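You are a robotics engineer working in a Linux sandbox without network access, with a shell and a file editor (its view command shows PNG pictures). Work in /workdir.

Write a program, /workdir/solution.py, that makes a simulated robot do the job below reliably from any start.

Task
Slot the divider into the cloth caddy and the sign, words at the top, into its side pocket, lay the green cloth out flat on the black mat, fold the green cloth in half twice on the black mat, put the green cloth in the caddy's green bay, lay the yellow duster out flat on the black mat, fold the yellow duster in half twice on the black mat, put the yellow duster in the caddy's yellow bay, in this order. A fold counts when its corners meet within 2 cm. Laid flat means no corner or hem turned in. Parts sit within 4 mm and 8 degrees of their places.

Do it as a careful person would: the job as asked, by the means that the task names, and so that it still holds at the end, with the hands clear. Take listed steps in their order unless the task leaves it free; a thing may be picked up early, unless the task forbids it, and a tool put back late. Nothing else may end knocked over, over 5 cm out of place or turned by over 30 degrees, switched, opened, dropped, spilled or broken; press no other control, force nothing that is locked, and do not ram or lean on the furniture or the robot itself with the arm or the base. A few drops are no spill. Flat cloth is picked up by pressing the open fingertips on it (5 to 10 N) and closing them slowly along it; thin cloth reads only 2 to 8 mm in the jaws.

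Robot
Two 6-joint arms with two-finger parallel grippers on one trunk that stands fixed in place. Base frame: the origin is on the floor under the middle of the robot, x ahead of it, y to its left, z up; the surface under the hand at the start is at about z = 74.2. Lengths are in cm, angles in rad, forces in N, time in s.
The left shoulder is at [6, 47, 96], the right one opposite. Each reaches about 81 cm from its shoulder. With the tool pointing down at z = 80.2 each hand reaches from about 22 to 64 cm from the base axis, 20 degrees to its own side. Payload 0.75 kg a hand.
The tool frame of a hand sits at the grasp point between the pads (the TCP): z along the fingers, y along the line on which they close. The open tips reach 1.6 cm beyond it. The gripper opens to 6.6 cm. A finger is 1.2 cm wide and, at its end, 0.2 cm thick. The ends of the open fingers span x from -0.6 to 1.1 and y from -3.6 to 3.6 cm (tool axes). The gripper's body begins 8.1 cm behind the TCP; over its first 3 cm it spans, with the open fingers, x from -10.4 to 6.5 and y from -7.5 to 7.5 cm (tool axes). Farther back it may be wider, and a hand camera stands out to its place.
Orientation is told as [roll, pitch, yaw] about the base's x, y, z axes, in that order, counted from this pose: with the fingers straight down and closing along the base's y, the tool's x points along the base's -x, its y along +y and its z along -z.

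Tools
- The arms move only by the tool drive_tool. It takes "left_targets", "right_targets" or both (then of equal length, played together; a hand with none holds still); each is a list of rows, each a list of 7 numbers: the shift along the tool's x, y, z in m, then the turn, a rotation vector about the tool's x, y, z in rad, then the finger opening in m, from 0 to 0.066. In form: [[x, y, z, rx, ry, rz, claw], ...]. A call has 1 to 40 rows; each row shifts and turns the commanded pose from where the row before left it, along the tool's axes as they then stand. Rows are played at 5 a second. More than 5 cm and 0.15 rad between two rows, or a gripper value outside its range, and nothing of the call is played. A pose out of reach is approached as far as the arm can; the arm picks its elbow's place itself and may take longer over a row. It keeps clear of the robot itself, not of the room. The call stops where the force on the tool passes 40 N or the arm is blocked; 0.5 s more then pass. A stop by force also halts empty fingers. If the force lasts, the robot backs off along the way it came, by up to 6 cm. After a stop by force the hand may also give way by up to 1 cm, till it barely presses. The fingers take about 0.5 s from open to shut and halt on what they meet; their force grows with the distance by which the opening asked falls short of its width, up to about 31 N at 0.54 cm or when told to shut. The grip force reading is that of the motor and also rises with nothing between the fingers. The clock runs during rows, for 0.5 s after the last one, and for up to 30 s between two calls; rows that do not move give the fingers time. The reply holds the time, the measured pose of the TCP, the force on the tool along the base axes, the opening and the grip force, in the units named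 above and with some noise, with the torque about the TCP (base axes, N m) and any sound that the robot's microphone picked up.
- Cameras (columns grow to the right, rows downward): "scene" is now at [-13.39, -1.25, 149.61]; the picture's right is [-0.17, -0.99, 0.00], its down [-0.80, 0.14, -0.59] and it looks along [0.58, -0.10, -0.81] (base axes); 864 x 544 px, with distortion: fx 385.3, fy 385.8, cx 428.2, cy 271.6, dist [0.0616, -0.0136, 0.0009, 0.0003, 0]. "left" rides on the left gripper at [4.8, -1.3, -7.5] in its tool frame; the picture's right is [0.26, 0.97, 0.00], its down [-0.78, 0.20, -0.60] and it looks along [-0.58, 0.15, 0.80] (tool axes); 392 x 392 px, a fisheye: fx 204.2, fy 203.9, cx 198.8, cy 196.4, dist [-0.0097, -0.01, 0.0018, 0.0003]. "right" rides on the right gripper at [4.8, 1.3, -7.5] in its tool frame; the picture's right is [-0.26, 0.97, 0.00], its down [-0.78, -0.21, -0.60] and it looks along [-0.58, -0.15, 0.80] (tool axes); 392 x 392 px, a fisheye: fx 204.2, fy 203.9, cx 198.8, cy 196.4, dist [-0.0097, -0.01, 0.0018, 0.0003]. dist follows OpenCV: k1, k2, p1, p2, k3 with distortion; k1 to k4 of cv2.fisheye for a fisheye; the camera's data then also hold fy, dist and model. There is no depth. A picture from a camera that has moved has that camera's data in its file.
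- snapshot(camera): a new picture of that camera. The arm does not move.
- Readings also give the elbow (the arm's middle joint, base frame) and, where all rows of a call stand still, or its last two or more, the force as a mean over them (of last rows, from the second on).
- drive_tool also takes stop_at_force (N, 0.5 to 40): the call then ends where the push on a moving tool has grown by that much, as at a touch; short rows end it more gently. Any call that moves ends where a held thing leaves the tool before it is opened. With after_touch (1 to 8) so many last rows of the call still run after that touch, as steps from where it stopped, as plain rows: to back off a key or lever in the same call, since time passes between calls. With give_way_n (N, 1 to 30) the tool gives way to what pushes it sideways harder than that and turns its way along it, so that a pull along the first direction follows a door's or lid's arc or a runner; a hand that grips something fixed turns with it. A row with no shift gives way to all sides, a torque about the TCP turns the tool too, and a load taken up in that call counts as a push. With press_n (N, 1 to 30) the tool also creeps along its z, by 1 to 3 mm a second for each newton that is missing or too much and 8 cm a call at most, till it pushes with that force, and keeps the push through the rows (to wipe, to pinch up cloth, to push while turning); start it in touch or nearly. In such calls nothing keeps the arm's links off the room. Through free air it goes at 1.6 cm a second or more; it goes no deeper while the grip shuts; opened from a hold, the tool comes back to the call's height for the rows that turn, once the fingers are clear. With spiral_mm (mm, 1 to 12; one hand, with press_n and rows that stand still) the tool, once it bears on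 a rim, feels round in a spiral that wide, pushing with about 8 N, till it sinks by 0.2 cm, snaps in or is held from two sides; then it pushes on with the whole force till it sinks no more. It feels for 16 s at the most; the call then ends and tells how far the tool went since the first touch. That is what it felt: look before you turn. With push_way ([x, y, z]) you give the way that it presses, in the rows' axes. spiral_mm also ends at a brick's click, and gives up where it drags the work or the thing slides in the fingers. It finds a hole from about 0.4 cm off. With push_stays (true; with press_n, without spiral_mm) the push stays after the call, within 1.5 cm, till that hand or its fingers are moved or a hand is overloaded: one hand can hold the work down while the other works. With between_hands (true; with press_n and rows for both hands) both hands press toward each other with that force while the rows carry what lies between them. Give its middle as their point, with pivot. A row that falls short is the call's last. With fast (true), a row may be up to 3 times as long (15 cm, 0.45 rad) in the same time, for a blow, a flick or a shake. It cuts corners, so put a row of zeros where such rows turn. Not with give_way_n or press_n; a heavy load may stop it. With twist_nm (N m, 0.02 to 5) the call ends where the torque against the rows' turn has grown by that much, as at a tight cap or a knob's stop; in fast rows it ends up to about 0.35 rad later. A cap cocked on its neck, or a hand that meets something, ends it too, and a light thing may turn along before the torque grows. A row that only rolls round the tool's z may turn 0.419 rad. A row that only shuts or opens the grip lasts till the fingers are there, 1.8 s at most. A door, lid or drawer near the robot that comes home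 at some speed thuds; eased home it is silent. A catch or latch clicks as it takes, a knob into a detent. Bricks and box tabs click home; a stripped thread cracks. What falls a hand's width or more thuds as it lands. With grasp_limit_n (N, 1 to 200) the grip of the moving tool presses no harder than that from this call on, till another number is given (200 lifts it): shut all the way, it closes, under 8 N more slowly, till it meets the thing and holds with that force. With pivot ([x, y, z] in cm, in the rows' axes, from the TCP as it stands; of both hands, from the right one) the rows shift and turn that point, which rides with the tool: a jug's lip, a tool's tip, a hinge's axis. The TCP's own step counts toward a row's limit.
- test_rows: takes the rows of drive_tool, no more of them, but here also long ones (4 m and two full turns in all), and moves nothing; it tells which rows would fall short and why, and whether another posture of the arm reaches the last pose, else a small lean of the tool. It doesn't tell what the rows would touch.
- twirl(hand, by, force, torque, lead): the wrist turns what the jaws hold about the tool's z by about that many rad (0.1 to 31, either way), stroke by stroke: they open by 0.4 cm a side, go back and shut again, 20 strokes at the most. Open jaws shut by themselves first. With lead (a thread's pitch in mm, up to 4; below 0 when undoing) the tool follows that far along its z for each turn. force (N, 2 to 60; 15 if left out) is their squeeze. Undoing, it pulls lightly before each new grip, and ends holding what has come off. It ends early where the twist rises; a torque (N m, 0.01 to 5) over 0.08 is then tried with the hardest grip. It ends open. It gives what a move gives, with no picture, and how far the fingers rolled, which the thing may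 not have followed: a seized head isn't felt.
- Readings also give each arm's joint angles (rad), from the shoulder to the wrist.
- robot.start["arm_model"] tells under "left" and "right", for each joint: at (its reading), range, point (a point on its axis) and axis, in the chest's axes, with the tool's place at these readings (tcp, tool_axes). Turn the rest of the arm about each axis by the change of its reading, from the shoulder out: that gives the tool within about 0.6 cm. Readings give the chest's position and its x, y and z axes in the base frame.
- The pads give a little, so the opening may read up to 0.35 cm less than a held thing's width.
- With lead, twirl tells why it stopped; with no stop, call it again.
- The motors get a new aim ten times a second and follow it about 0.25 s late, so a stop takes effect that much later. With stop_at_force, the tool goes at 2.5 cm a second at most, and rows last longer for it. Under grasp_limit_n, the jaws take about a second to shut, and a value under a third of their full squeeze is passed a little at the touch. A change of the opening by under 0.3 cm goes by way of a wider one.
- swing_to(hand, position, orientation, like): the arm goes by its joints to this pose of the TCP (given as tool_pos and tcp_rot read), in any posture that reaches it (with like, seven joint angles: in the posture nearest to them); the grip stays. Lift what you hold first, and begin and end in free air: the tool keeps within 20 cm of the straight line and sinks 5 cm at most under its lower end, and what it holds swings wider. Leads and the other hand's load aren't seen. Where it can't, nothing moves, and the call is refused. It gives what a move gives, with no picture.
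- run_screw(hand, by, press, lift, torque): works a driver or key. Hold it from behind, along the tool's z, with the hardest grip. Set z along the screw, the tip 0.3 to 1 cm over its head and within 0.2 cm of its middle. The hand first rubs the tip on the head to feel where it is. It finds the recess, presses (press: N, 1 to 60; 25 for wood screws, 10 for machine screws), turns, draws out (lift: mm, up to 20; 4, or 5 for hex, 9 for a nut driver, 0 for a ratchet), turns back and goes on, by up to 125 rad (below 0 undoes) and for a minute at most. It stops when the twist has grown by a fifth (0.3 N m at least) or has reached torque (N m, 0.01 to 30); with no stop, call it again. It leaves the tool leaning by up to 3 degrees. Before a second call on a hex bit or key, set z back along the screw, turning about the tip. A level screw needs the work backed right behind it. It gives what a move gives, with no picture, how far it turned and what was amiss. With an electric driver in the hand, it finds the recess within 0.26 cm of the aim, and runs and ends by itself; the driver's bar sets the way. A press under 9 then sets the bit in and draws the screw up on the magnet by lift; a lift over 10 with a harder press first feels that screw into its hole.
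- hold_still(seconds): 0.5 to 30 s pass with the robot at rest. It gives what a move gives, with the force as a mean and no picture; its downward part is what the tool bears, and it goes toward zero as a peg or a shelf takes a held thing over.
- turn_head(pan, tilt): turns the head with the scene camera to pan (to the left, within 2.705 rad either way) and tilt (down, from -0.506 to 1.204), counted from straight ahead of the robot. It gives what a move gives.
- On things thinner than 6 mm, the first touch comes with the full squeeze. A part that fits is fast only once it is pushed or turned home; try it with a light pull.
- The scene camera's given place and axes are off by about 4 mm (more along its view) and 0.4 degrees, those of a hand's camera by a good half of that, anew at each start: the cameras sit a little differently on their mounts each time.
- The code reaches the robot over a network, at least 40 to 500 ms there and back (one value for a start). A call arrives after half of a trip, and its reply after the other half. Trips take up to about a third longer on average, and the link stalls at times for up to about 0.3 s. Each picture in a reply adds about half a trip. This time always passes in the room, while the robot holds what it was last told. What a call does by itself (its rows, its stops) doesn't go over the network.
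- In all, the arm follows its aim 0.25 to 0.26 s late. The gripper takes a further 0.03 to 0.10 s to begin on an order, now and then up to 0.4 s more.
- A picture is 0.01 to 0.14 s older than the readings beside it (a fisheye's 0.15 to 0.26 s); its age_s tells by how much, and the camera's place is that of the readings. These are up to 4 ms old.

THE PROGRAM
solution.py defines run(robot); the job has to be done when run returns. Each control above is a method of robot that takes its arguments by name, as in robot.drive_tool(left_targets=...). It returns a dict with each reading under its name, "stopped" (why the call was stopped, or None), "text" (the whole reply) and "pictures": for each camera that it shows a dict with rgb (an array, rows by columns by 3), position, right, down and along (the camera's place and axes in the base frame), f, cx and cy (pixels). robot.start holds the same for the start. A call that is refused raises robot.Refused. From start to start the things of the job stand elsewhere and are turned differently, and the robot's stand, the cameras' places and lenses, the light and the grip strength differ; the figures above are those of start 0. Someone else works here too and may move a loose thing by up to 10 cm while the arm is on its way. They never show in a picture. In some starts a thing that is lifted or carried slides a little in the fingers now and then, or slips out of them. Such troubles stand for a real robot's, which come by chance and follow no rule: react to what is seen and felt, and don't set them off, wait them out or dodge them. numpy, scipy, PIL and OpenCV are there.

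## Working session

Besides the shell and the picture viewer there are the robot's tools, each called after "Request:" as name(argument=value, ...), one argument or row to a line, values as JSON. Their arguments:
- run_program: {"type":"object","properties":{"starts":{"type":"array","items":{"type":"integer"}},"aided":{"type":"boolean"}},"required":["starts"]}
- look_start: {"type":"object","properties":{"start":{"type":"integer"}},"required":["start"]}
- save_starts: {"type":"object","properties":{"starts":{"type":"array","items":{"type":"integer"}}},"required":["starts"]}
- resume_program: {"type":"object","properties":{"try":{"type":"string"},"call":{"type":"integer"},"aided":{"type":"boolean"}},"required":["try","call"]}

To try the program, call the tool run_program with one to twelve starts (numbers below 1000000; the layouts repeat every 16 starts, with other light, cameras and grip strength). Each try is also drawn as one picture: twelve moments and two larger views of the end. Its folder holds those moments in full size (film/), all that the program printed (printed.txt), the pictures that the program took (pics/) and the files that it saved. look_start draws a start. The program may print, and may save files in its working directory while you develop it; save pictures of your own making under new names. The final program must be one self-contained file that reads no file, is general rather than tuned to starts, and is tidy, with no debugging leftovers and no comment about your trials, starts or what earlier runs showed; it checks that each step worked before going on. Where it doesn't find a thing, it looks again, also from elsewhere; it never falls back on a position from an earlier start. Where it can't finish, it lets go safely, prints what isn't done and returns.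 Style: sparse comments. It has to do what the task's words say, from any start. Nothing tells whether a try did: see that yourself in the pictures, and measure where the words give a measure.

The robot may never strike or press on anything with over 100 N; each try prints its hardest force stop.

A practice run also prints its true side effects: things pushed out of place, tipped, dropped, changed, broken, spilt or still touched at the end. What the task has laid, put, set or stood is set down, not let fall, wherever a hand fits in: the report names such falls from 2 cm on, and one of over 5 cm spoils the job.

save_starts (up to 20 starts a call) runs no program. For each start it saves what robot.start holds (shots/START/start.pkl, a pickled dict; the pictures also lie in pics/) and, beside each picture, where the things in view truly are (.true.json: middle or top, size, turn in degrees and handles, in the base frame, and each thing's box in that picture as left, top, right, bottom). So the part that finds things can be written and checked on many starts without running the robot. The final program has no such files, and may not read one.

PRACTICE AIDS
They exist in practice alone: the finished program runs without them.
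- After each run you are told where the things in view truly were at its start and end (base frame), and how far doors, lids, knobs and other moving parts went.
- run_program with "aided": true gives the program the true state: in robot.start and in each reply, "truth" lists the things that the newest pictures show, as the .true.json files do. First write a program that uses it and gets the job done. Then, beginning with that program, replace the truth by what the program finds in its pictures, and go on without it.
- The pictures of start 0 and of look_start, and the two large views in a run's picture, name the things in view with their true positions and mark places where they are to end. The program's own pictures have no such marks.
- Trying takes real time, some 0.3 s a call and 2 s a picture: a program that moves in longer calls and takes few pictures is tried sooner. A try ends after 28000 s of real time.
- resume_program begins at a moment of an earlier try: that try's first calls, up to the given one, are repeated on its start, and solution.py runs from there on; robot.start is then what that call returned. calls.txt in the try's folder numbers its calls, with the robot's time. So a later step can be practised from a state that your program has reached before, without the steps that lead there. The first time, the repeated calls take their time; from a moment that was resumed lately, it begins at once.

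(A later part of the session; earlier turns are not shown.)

```bash
cd /workdir; ls; ls src dev runs; cat b.sh; wc -l src/*
```

```text
__pycache__
b.sh
dev
pics
runs
shots
solution.py
src
start0
v
dev:
calib.pkl
dbg.py
hang
m.py
p_calib.py
p_contact.py
p_look.py
p_plates.py
p_play.py
p_x.py
resume.txt
t1.py
t10.py
t2.py
t3.py
t4.py
t5.py
t6.py
t7.py
t8.py
t9.py
util.py
x.py

runs:
002_start0
003_start0
004_start1
004_start13
004_start2
004_start8
005_start3
005_start4
006_start5
006_start6
007_start0
007_start1
007_start13
007_start2
007_start3
007_start9
008_start0
008_start3
009_start0
009_start7
009_start8
010_start0
011_start0
012_start0
013_start0
014_start0
015_start0
016_start0
017_start0

src:
a_geom.py
b_edges.py
c_arm.py
d_world.py
e_plates.py
f_outline.py
g_hands.py
h_spread.py
#!/bin/bash
cd /workdir; cat src/[a-y]_*.py dev/dbg.py dev/$1.py > solution.py; python -m py_compile solution.py
  106 src/a_geom.py
  130 src/b_edges.py
  307 src/c_arm.py
  220 src/d_world.py
  284 src/e_plates.py
   77 src/f_outline.py
  162 src/g_hands.py
  165 src/h_spread.py
 1451 total
```

```bash
cd /workdir; cat src/a_geom.py src/b_edges.py src/c_arm.py
```

```text
import re
from itertools import product

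import cv2
import numpy as np
from scipy import ndimage as ndi
from scipy.optimize import least_squares
from scipy.spatial.transform import Rotation

UP = np.array([0.0, 0.0, 1.0])
POINT_DOWN = np.diag([-1.0, 1.0, -1.0])


def unit(v):
    v = np.asarray(v, float)
    return v / np.maximum(np.linalg.norm(v, axis=-1, keepdims=True), 1e-9)


def norm(v):
    return float(np.linalg.norm(v))


def turn(vector):
    return cv2.Rodrigues(np.asarray(vector, float))[0]


def turn_of(matrix):
    return Rotation.from_matrix(matrix).as_rotvec()


def wrap(angle, period=2 * np.pi):
    return (angle + period / 2) % period - period / 2


def at(xy, z):
    xy = np.asarray(xy, float)[..., :2]
    return np.concatenate([xy, np.broadcast_to(z, xy.shape[:-1])[..., None]], -1)


def heading(angle):
    return np.array([np.cos(angle), np.sin(angle)])


def angle_of(v):
    return float(np.arctan2(v[1], v[0]))


def left_of(v):
    return np.array([-v[1], v[0]])


class View:
    """A picture with its camera model."""

    def __init__(self, picture):
        self.rgb = np.asarray(picture["rgb"])
        self.pos = np.array(picture["position"], float)
        u, _, vt = np.linalg.svd(np.array([picture[k] for k in ("right", "down", "along")], float).T)
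        self.axes = u @ vt
        self.focal = np.array([picture["f"], picture.get("fy", picture["f"])], float)
        self.centre = np.array([picture["cx"], picture["cy"]], float)
        self.dist = np.array(picture["dist"], float)
        self.fisheye = picture["model"] == "fisheye"

    def project(self, points, pos=None, axes=None):
        p = (np.asarray(points, float) - (self.pos if pos is None else pos)) @ (self.axes if axes is None else axes)
        k = self.dist
        if self.fisheye:
            r = np.maximum(np.hypot(p[..., 0], p[..., 1]), 1e-9)
            t = np.arctan2(r, p[..., 2])
            s = np.minimum(t * t, 3.0)
            xy = p[..., :2] * (t * (1 + s * (k[0] + s * (k[1] + s * (k[2] + s * k[3])))) / r)[..., None]
        else:
            x, y = np.moveaxis(p[..., :2] / np.maximum(p[..., 2:], 1e-3), -1, 0)
            s = np.minimum(x * x + y * y, 3.0)
            g = 1 + s * (k[0] + s * (k[1] + s * k[4]))
            xy = np.stack([x * g + 2 * k[2] * x * y + k[3] * (s + 2 * x * x),
                           y * g + k[2] * (s + 2 * y * y) + 2 * k[3] * x * y], -1)
        return xy * self.focal + self.centre

    def rays(self, pixels):
        pixels = np.asarray(pixels, float)
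        xy = (pixels.reshape(-1, 2) - self.centre) / self.focal
        k = self.dist
        if self.fisheye:
            r = np.maximum(np.linalg.norm(xy, axis=1), 1e-9)
            t = r
            for _ in range(5):
                s = t * t
                t = r / (1 + s * (k[0] + s * (k[1] + s * (k[2] + s * k[3]))))
            d = np.c_[xy * (np.sin(t) / r)[:, None], np.cos(t)]
        else:
            d = unit(at(cv2.undistortPoints(xy[:, None], np.eye(3), k)[:, 0], 1.0))
        return (d @ self.axes.T).reshape(pixels.shape[:-1] + (3,))

    def on_plane(self, pixels, z):
        d = self.rays(pixels)
        return self.pos + d * ((z - self.pos[2]) / np.minimum(d[..., 2], -0.02))[..., None]


def sample(image, pixels, outside=0.0):
    pixels = np.asarray(pixels, np.float32)
    grid = pixels if pixels.ndim == 3 else pixels.reshape(-1, 1, 2)
    out = cv2.remap(image, np.ascontiguousarray(grid), None, cv2.INTER_LINEAR,
                    borderMode=cv2.BORDER_CONSTANT, borderValue=(outside,) * 3)
    return out.reshape(pixels.shape[:-1] + image.shape[2:])


TABLE, DARK, WHITE, GREEN, YELLOW, RED = (1 << k for k in range(6))
ANY = 255
TABLE_COLOUR = np.array([117.0, 143.0, 175.0])


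def table_colour(rgb):
    r, g, b = np.moveaxis(cv2.blur(rgb, (5, 5))[::3, ::3].astype(float) + 1, -1, 0)
    blue, share = np.log(b / r), (g - r) / np.maximum(b - r, 1)
    likely = (blue > 0.2) & (blue < 0.8) & (share > 0.25) & (share < 0.75) & (g > 75) & (b < 252)
    if likely.sum() < 400:
        return None
    likely &= blue > np.percentile(blue[likely], 85) - 0.12
    return np.array([np.median(c[likely]) for c in (r, g, b)])


def classify(rgb, table):
    """Bit mask of colour classes, after balancing the picture on the table's blue."""
    smooth = cv2.GaussianBlur(rgb.astype(np.float32), (0, 0), 0.6) * (TABLE_COLOUR / table).astype(np.float32)
    r, g, b = np.moveaxis(np.log(smooth + 6), -1, 0)
    light = smooth.mean(-1)
    green = (g - r > 0.2) & (g - b > 0.13)
    yellow = (r - b > 0.42) & (g - b > 0.33) & (r - g > -0.06) & (r - g < 0.42) & (light > 30)
    red = (r - g > 0.5) & (r - b > 0.5) & (light > 25)
    blue = (b - r > 0.22) & (b > g) & (light > 70)
    plain = ~(green | yellow | red | blue)
    out = np.zeros(light.shape, np.uint8)
    for bit, where in ((TABLE, blue), (GREEN, green), (YELLOW, yellow), (RED, red),
                       (DARK, plain & (light <= 100)), (WHITE, plain & (light > 100))):
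        out[where] = bit
    return out


class Edges:
    """Points along model edges, with the colour classes expected on their two sides."""

    FIELDS = ("points", "along", "outward", "inner", "outer", "weight")

    def __init__(self, *parts):
        for field in self.FIELDS:
            setattr(self, field, np.concatenate([getattr(p, field) for p in parts]) if parts else None)

    @staticmethod
    def line(a, b, outward, inner, outer, step=1.0, weight=1.0):
        a, b = np.asarray(a, float), np.asarray(b, float)
        n = max(2, int(norm(b - a) / step))
        e = Edges()
        e.points = a + np.linspace(0, 1, n + 2)[1:-1, None] * (b - a)
        e.along, e.outward = np.tile(unit(b - a), (n, 1)), np.tile(unit(outward), (n, 1))
        e.inner, e.outer, e.weight = np.full(n, inner, np.uint8), np.full(n, outer, np.uint8), np.full(n, weight)
        return e

    @staticmethod
    def rectangle(centre, size, inner, outer, step=1.0, weight=1.0):
        half = np.array([size[0], size[1], 0]) / 2
        parts = []
        for axis in (0, 1):
            side, out = np.eye(3)[1 - axis] * half, np.eye(3)[axis]
            for sign in (-1, 1):
                middle = np.asarray(centre) + sign * out * half
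                parts.append(Edges.line(middle - side, middle + side, sign * out, inner, outer, step, weight))
        return Edges(*parts)

    @staticmethod
    def silhouette(centre, size, eye, inner, outer, step=1.0, weight=1.0, foot=1.0):
        """Outline of a box as seen from eye; foot weighs its bottom edges."""
        half, parts, e = np.asarray(size) / 2, [], np.eye(3)
        eye = np.asarray(eye) - centre
        for i, j, k in ((0, 1, 2), (0, 2, 1), (1, 2, 0)):
            for si in (-1, 1):
                for sj in (-1, 1):
                    if (si * eye[i] > half[i]) != (sj * eye[j] > half[j]):
                        middle = centre + si * half[i] * e[i] + sj * half[j] * e[j]
                        parts.append(Edges.line(middle - half[k] * e[k], middle + half[k] * e[k], middle - centre, inner,
                                                outer, step, weight * (foot if j == 2 and sj < 0 else 1.0)))
        return Edges(*parts)

    def moved(self, pos, axes):
        e = Edges(self)
        e.points, e.along, e.outward = self.points @ axes.T + pos, self.along @ axes.T, self.outward @ axes.T
        return e


def find_edges(view, edges, project, reach):
    """Searches across each model edge; gives the pixels found, the edge normals and which were found."""
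    pixels = project(edges.points)
    along = unit(project(edges.points + 0.05 * edges.along) - pixels)
    normal = np.stack([-along[:, 1], along[:, 0]], 1)
    normal *= np.where(((project(edges.points + 0.05 * edges.outward) - pixels) * normal).sum(1) < 0, -1, 1)[:, None]
    offsets = np.arange(-reach - 3, reach + 4)
    grid = (pixels[:, None] + offsets[:, None] * normal[:, None]).astype(np.float32)
    classes = cv2.remap(view.classes, grid, None, cv2.INTER_NEAREST, borderMode=cv2.BORDER_CONSTANT)
    inner, outer = (classes & edges.inner[:, None]) > 0, (classes & edges.outer[:, None]) > 0
    n = 2 * reach + 1
    score = sum(inner[:, k:k + n].astype(float) for k in (0, 1, 2)) + sum(outer[:, k:k + n] for k in (4, 5, 6))
    score = np.where(inner[:, 1:1 + n] & outer[:, 5:5 + n], score, 0) - np.abs(offsets[3:-3]) / (reach + 1.0)
    rough = pixels + offsets[3:-3][score.argmax(1)][:, None] * normal
    fine = np.arange(-2.5, 2.6, 0.5)
    colour = view.rgb.astype(np.float32)
    for _ in range(2):
        grid = rough[:, None] + fine[:, None] * normal[:, None]
        profile = sum(sample(colour, grid + k * along[:, None]) for k in (-1, 0, 1)) / 3
        a, b = profile[:, :2].mean(1), profile[:, -2:].mean(1)
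        contrast = np.maximum(((a - b) ** 2).sum(1), 1e-6)
        share = np.clip(((profile - b[:, None]) * (a - b)[:, None]).sum(2) / contrast[:, None], 0, 1)
        rough = rough + ((share - 0.5).sum(1) * 0.5)[:, None] * normal
    return rough, normal, (score.max(1) >= 4) & (contrast > 25 ** 2)


def fit_edges(view, model, projector, x, spread, reaches):
    """Fits parameters x so that model(x), drawn by projector(x), lies on the picture's edges."""
    x, prior, spread = np.array(x, float), np.array(x, float), np.asarray(spread, float)
    for reach in reaches:
        edges = model(x)
        pixels, normal, found = find_edges(view, edges, projector(x), reach)
        points, pixels, normal, weight = edges.points[found], pixels[found], normal[found], edges.weight[found]
        if len(points) < 6:
            return x, 0, np.diag(spread ** 2)

        def misfit(p):
            return ((projector(p)(points) - pixels) * normal).sum(1)

        for scale in np.maximum(reach * np.array([0.6, 0.35, 0.2, 0.15]), 0.5):
            r = misfit(x)
            jac = np.stack([(misfit(x + 1e-4 * d) - r) / 1e-4 for d in np.eye(len(x))], 1)
            w = weight / (1 + (r / scale) ** 2) ** 2 / (2.0 + 2 * scale) ** 2
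            information = jac.T @ (jac * w[:, None]) + np.diag(spread ** -2)
            x = x - np.linalg.solve(information, jac.T @ (w * r) + (x - prior) / spread ** 2)
    return x, int((np.abs(misfit(x)) < 1.2).sum()), np.linalg.inv(information)


SURFACE = 74.2
TIP = 1.6
OPEN = 6.6
ROW_TIME = 0.2
TRIM_LIMIT = np.array([3.0] * 3 + [0.15] * 3)


class Pose:
    """A rigid frame; for a hand also the finger opening."""

    def __init__(self, pos, axes=np.eye(3), grip=None):
        self.pos, self.axes, self.grip = np.array(pos, float), np.array(axes, float), grip

    def __matmul__(self, other):
        if isinstance(other, Pose):
            return Pose(self.pos + self.axes @ other.pos, self.axes @ other.axes)
        return np.asarray(other, float) @ self.axes.T + self.pos

    def inverse(self):
        return Pose(-self.pos @ self.axes, self.axes.T)

    def shifted(self, by, grip=None):
        return Pose(self.pos + by, self.axes, self.grip if grip is None else grip)

    def raised(self, by, grip=None):
        return self.shifted(UP * by, grip)

    def opened(self, grip):
        return Pose(self.pos, self.axes, grip)

    def twisted(self, twist):
        return Pose(self.pos + twist[:3], turn(twist[3:]) @ self.axes, self.grip)

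    def twist_to(self, other):
        return np.r_[other.pos - self.pos, turn_of(other.axes @ self.axes.T)]

    @property
    def yaw(self):
        return angle_of(self.axes[:, 0])

    @property
    def facing(self):
        """Heading of a hand."""
        return angle_of(-left_of(self.axes[:, 1]))

    @property
    def tip(self):
        return self.pos + TIP * self.axes[:, 2]


def level(xy, z, yaw):
    return Pose(at(xy, z), turn(UP * yaw))


def hand_axes(yaw, lean=0.0, cant=0.0):
    """Fingers down and closing across the heading yaw; they lean towards that heading and cant to its left."""
    return turn(UP * yaw) @ turn([cant, 0, 0]) @ turn([0, -lean, 0]) @ POINT_DOWN


def tips_at(tip, axes, grip=None):
    return Pose(tip - TIP * axes[:, 2], axes, grip)


class Arm:
    """One arm: its reach, its command, and how its true pose differs from the read one."""

    SPREAD = np.r_[[0.04] * 6, [0.5, 0.5, 0.15], [0.2] * 3, [0.004] * 3]
    LOOSENESS = np.diag([0.08] * 3 + [0.003] * 3) ** 2
    FRICTION = np.array([4.0, 10.0, 5.5, 1.0, 1.0, 5.0]) / 1000

    def __init__(self, name, start):
        self.name = name
        model = start["arm_model"][name]
        points = np.array(model["point"]) + start["chest position"]
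        self.shoulder = points[1]
        self.side = np.sign(self.shoulder[1])
        self.upper, self.fore = norm(points[3] - points[1]), norm(points[5] - points[3])
        self.hand = norm(np.array(model["tcp"]) + start["chest position"] - points[5])
        self.information, self.evidence = np.diag(self.SPREAD ** -2), np.zeros(len(self.SPREAD))
        self.offsets = self.evidence.copy()
        self.update(start)
        self.aim = self.sent = self.read.opened(min(self.width, OPEN))
        self.trim, self.lead = np.zeros(6), np.zeros(6)

    def update(self, reply):
        axes = Rotation.from_euler("xyz", reply[self.name + "_tcp_rot"]).as_matrix() @ POINT_DOWN
        self.read = Pose(reply[self.name + "_tool_pos"], axes)
        self.width = reply[self.name + "_grip_width"]
        self.force = np.array(reply.get(self.name + "_mean force", reply[self.name + "_force"]))

    def links(self, pose):
        wrist = pose.pos - self.hand * pose.axes[:, 2]
        span = wrist - self.shoulder
        out, far = unit(at(span, 0.0)), norm(span)
        rise = np.arcsin(span[2] / far) + np.arccos(
            np.clip((self.upper ** 2 + far ** 2 - self.fore ** 2) / (2 * self.upper * far), -1, 1))
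        return out, rise, self.shoulder + self.upper * (np.cos(rise) * out + np.sin(rise) * UP), wrist

    def roll(self, pose):
        """Angle of the last joint."""
        _, _, elbow, wrist = self.links(pose)
        hinge = unit(np.cross(wrist - elbow, pose.axes[:, 2]))
        return float(np.arctan2(hinge @ pose.axes[:, 0], hinge @ pose.axes[:, 1]))

    def slack(self, pose):
        """How far, in cm, the pose lies inside the arm's comfortable range."""
        out, rise, elbow, wrist = self.links(pose)
        fore, z = unit(wrist - elbow), pose.axes[:, 2]
        bend, hinge = np.arccos(np.clip(fore @ z, -1, 1)), unit(np.cross(fore, z))
        span = norm(wrist - self.shoulder)
        return float(min(self.upper + self.fore - 0.6 - span, span - 16, 12 * (rise - 0.19), 12 * (bend - 0.25),
                         12 * (2.1 - bend), 8 * (2.8 - abs(self.roll(pose))), 8 * (hinge @ np.cross(UP, out) - 0.2)))

    def error_basis(self, pose):
        """Twists of the tool (first nine) and its camera (all) per unit of each unknown offset."""
        out, _, elbow, wrist = self.links(pose)
        across, fore, z = np.cross(UP, out), unit(wrist - elbow), pose.axes[:, 2]
        joints = ((UP, self.shoulder), (across, self.shoulder), (across, elbow), (fore, wrist),
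                  (unit(np.cross(fore, z)), wrist), (z, wrist))
        lens = pose @ [4.8, -1.3 * self.side, -7.5]
        turns = [np.r_[np.cross(a, pose.pos - p), a] for a, p in joints + tuple((a, lens) for a in pose.axes.T)]
        shifts = [np.r_[a, 0, 0, 0] for a in (*np.eye(3), *pose.axes.T)]
        return np.array(turns[:6] + shifts + turns[6:]).T

    def error(self, read):
        return self.error_basis(read)[:, :9] @ self.offsets[:9]

    def learn(self, twist, covariance):
        basis, weight = self.error_basis(self.read), np.linalg.inv(covariance + self.LOOSENESS)
        self.information = self.information + basis.T @ weight @ basis
        self.evidence = self.evidence + basis.T @ weight @ twist
        self.offsets = np.linalg.solve(self.information, self.evidence)

    def to_read(self, pose):
        guess = pose.twisted(-self.error(pose))
        return pose.twisted(-self.error(guess))

    @property
    def pose(self):
        return self.read.twisted(self.error(self.read))

    @property
    def goal(self):
        return self.aim.twisted(self.error(self.aim))

    def reaches(self, *poses, slack=0.0):
        error = self.error(poses[0]) if self.slack(poses[0]) > -6 else np.zeros(6)
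        return all(self.slack(p.twisted(-error)) >= slack for p in poses)

    def reaching(self, tip, yaw, lean=0.0, cant=0.0, grip=None, slack=0.5):
        """Pose with the fingertips at tip, leaning and canted as little more than asked as the reach allows."""
        low = tip[2] < SURFACE + 5
        options = [(abs(l - lean) + 1.6 * abs(c - cant) + (l - lean) ** 2, l, c)
                   for l in lean + np.arange(-0.5, 1.3, 0.05) for c in cant + np.arange(-0.7, 0.75, 0.1)
                   if np.hypot(l, c) < (0.7 if low else 1.35)]
        error, best = self.error(tips_at(tip, hand_axes(yaw, lean, cant))), (-np.inf, None)
        for _, l, c in sorted(options):
            pose = tips_at(tip, hand_axes(yaw, l, c), grip)
            room = self.slack(pose.twisted(-error))
            if room >= slack:
                return pose
            best = max(best, (room, pose), key=lambda b: b[0])
        return best[1]

    def bearing(self, point):
        return angle_of(np.asarray(point)[:2] - self.shoulder[:2])

    def between(self, a, b, share):
        """Pose on the way from a to b, turning the way that the last joint allows."""
        turning = wrap(angle_of(b.axes[:, 1]) - angle_of(a.axes[:, 1]))
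        if abs(turning) > 1.0 and min(-a.axes[2, 2], -b.axes[2, 2]) > 0.4:
            expected = self.roll(a) - self.roll(b) + wrap(self.bearing(b.pos) - self.bearing(a.pos))
            turning = expected + wrap(turning - expected)
        rest = turn_of(turn(-UP * turning) @ b.axes @ a.axes.T)
        return Pose(a.pos + share * (b.pos - a.pos), turn(UP * turning * share) @ turn(rest * share) @ a.axes,
                    a.grip + share * (b.grip - a.grip)), abs(turning) + norm(rest)

    def overcome(self, twist, pose):
        """Leads each joint's command by its friction, the way that it is to move."""
        jacobian = self.error_basis(pose)[:, :6]
        step = np.linalg.solve(jacobian, twist)
        self.lead = np.clip(self.lead + 5 * np.sign(step) * np.maximum(np.abs(step) - 3e-4, 0), -self.FRICTION, self.FRICTION)
        return jacobian @ self.lead

    def row_to(self, pose):
        command = pose.twisted(self.trim + self.overcome(self.aim.twist_to(pose), pose))
        shift, spin = (command.pos - self.sent.pos) @ self.sent.axes, turn_of(self.sent.axes.T @ command.axes)
        shift, spin = shift * min(1.0, 4.95 / max(norm(shift), 1e-9)), spin * min(1.0, 0.148 / max(norm(spin), 1e-9))
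        self.aim, self.sent = pose, self.sent @ Pose(shift, turn(spin))
        return [float(v) for v in (*(shift / 100), *spin, np.clip(pose.grip, 0, OPEN) / 100)]

    def resume(self, sent, grip):
        self.sent, self.aim = sent, self.read.opened(grip)

    def body(self, grip):
        """Points on the outside of the hand, in the tool's frame."""
        fingers = [[x, side * (grip / 2 + y), z] for side in (-1, 1) for z, wide, thick in
                   ((TIP, 0.6, 0.2), (0, 0.8, 1.0), (-1.5, 1.0, 1.8), (-3, 1.3, 3.2), (-4.5, 1.8, 4.2), (-6.5, 2.0, 4.2))
                   for x in (-wide, wide) for y in (0, thick)]
        rail = [[x, y, z] for x in (-3.5, 3.5) for y in np.linspace(-7.5, 7.5, 7) for z in (-8.1, -11.5)]
        camera = [[x, y - 1.3 * self.side, z] for x in (3.5, 6.5) for y in (-1.4, 1.4) for z in (-6.4, -9)]
        bracket = [[x, y, z] for x in (-7, -10.4) for y in (-2.5, 2.5) for z in (-8.1, -12)]
        wrist = [[x, y, z] for x in (-3, 3) for y in (-3.5, 3.5) for z in (-15, -19, -23)]
        return np.array(fingers + rail + camera + bracket + wrist)


class Rig:
    """Moves both arms in true coordinates."""

    def __init__(self, robot):
        self.robot = robot
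        self.left, self.right = Arm("left", robot.start), Arm("right", robot.start)
        self.arms = (self.left, self.right)
        self.reply = robot.start

    def other(self, arm):
        return self.right if arm is self.left else self.left

    def note(self, reply):
        self.reply = reply
        for arm in self.arms:
            arm.update(reply)

    def play(self, paths, **options):
        """Plays lists of read poses as rows; gives the reason if it was stopped."""
        for first in range(0, max(len(p) for p in paths.values()), 40):
            rows, trails, grips = {}, {}, {}
            for arm, path in paths.items():
                rows[arm.name + "_targets"], trails[arm], grips[arm] = [], [arm.sent], [arm.aim.grip]
                for pose in path[first:first + 40]:
                    rows[arm.name + "_targets"].append(arm.row_to(pose))
                    trails[arm].append(arm.sent)
                    grips[arm].append(pose.grip)
            self.note(self.robot.drive_tool(**rows, **options))
            stopped = self.reply["stopped"]
            for arm in paths:
                number = re.search(r"row (\d+)", stopped or "")
                row = min(int(number.group(1)), len(trails[arm]) - 1) if number else len(trails[arm]) - 1
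                if stopped and "row's line" in stopped:
                    end = trails[arm][row]
                    way = unit(end.pos - trails[arm][row - 1].pos)
                    arm.resume(end.shifted(way * ((arm.read.pos - end.pos) @ way)), grips[arm][row])
                elif stopped or arm.name + " hand out of reach" in self.reply["text"]:
                    arm.resume(arm.read, grips[arm][row])
                elif "press_n" in options:
                    way = arm.sent.axes @ options["push_way"]
                    arm.resume(arm.sent.shifted(way * ((arm.read.pos - arm.sent.pos) @ way + 0.4)), grips[arm][row])
            if stopped:
                return stopped
        return None

    def press(self, paths, force, **options):
        """Plays the paths while the hands press down."""
        way = unit(sum(-UP @ arm.sent.axes for arm in paths))
        return self.play(paths, press_n=force, push_way=[float(v) for v in way], **options)

    def move(self, paths, speed=20.0, grip_speed=12.0, rest=0, **options):
        """Moves hands together through equally many true poses; speed (cm/s) may be given per leg."""
        paths = {arm: [p] if isinstance(p, Pose) else list(p) for arm, p in paths.items()}
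        legs = max(len(p) for p in paths.values())
        steps = {arm: [arm.aim] for arm in paths}
        for leg, pace in enumerate(np.broadcast_to(speed, legs)):
            ends, count = {}, 1
            for arm, path in paths.items():
                a, b = steps[arm][-1], arm.to_read(path[min(leg, len(path) - 1)])
                ends[arm] = a, b.opened(a.grip if b.grip is None else b.grip)
                count = max(count, norm(b.pos - a.pos) / (pace * ROW_TIME), arm.between(*ends[arm], 0)[1] / 0.13,
                            abs(ends[arm][1].grip - a.grip) / (grip_speed * ROW_TIME))
            count = int(np.ceil(count))
            for arm, (a, b) in ends.items():
                steps[arm] += [arm.between(a, b, k / count)[0] for k in range(1, count + 1)]
        return self.play({arm: s[1:] + [s[-1]] * rest for arm, s in steps.items()}, **options)

    def settle(self, *arms, within=0.2, angle=0.025, rounds=3, weights=(1, 1, 1)):
        """Trims the command in free air until the hands rest where they are aimed."""
        for _ in range(rounds):
            paths = {}
            for arm in arms:
                miss = arm.read.twist_to(arm.aim)
                if norm(miss[:3] * weights) > within or norm(miss[3:]) > angle:
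                    miss *= min(0.8, 1.5 / max(norm(miss[:3]), 1e-6), 0.1 / max(norm(miss[3:]), 1e-6))
                    arm.trim = np.clip(arm.trim + miss, -TRIM_LIMIT, TRIM_LIMIT)
                    arm.overcome(miss, arm.aim)
                    paths[arm] = [arm.aim] * 2
            if not paths or self.play(paths):
                break

    def grip(self, openings, speed=12.0, rest=1, **options):
        count = max(int(np.ceil(abs(o - arm.aim.grip) / (speed * ROW_TIME))) for arm, o in openings.items())
        return self.play({arm: [arm.aim.opened(g) for g in np.r_[np.linspace(arm.aim.grip, o, count + 1)[1:], [o] * rest]]
                          for arm, o in openings.items()}, **options)

    def parked(self, arm):
        return Pose(at(arm.shoulder + [21, -3 * arm.side, 0], SURFACE + 28), hand_axes(0.0), OPEN)

    def park(self, *arms):
        paths = {}
        for arm in arms or self.arms:
            here, home = arm.goal, self.parked(arm)
            if norm(here.pos - home.pos) > 3:
                inward = unit(at(arm.shoulder - here.pos, 0.0))
                rise = max(SURFACE + 16 - here.pos[2], 0.0)
                paths[arm] = [here.raised(rise / 2), here.shifted(UP * rise + inward * rise / 3), home]
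        if paths:
            self.move(paths, 22)
```

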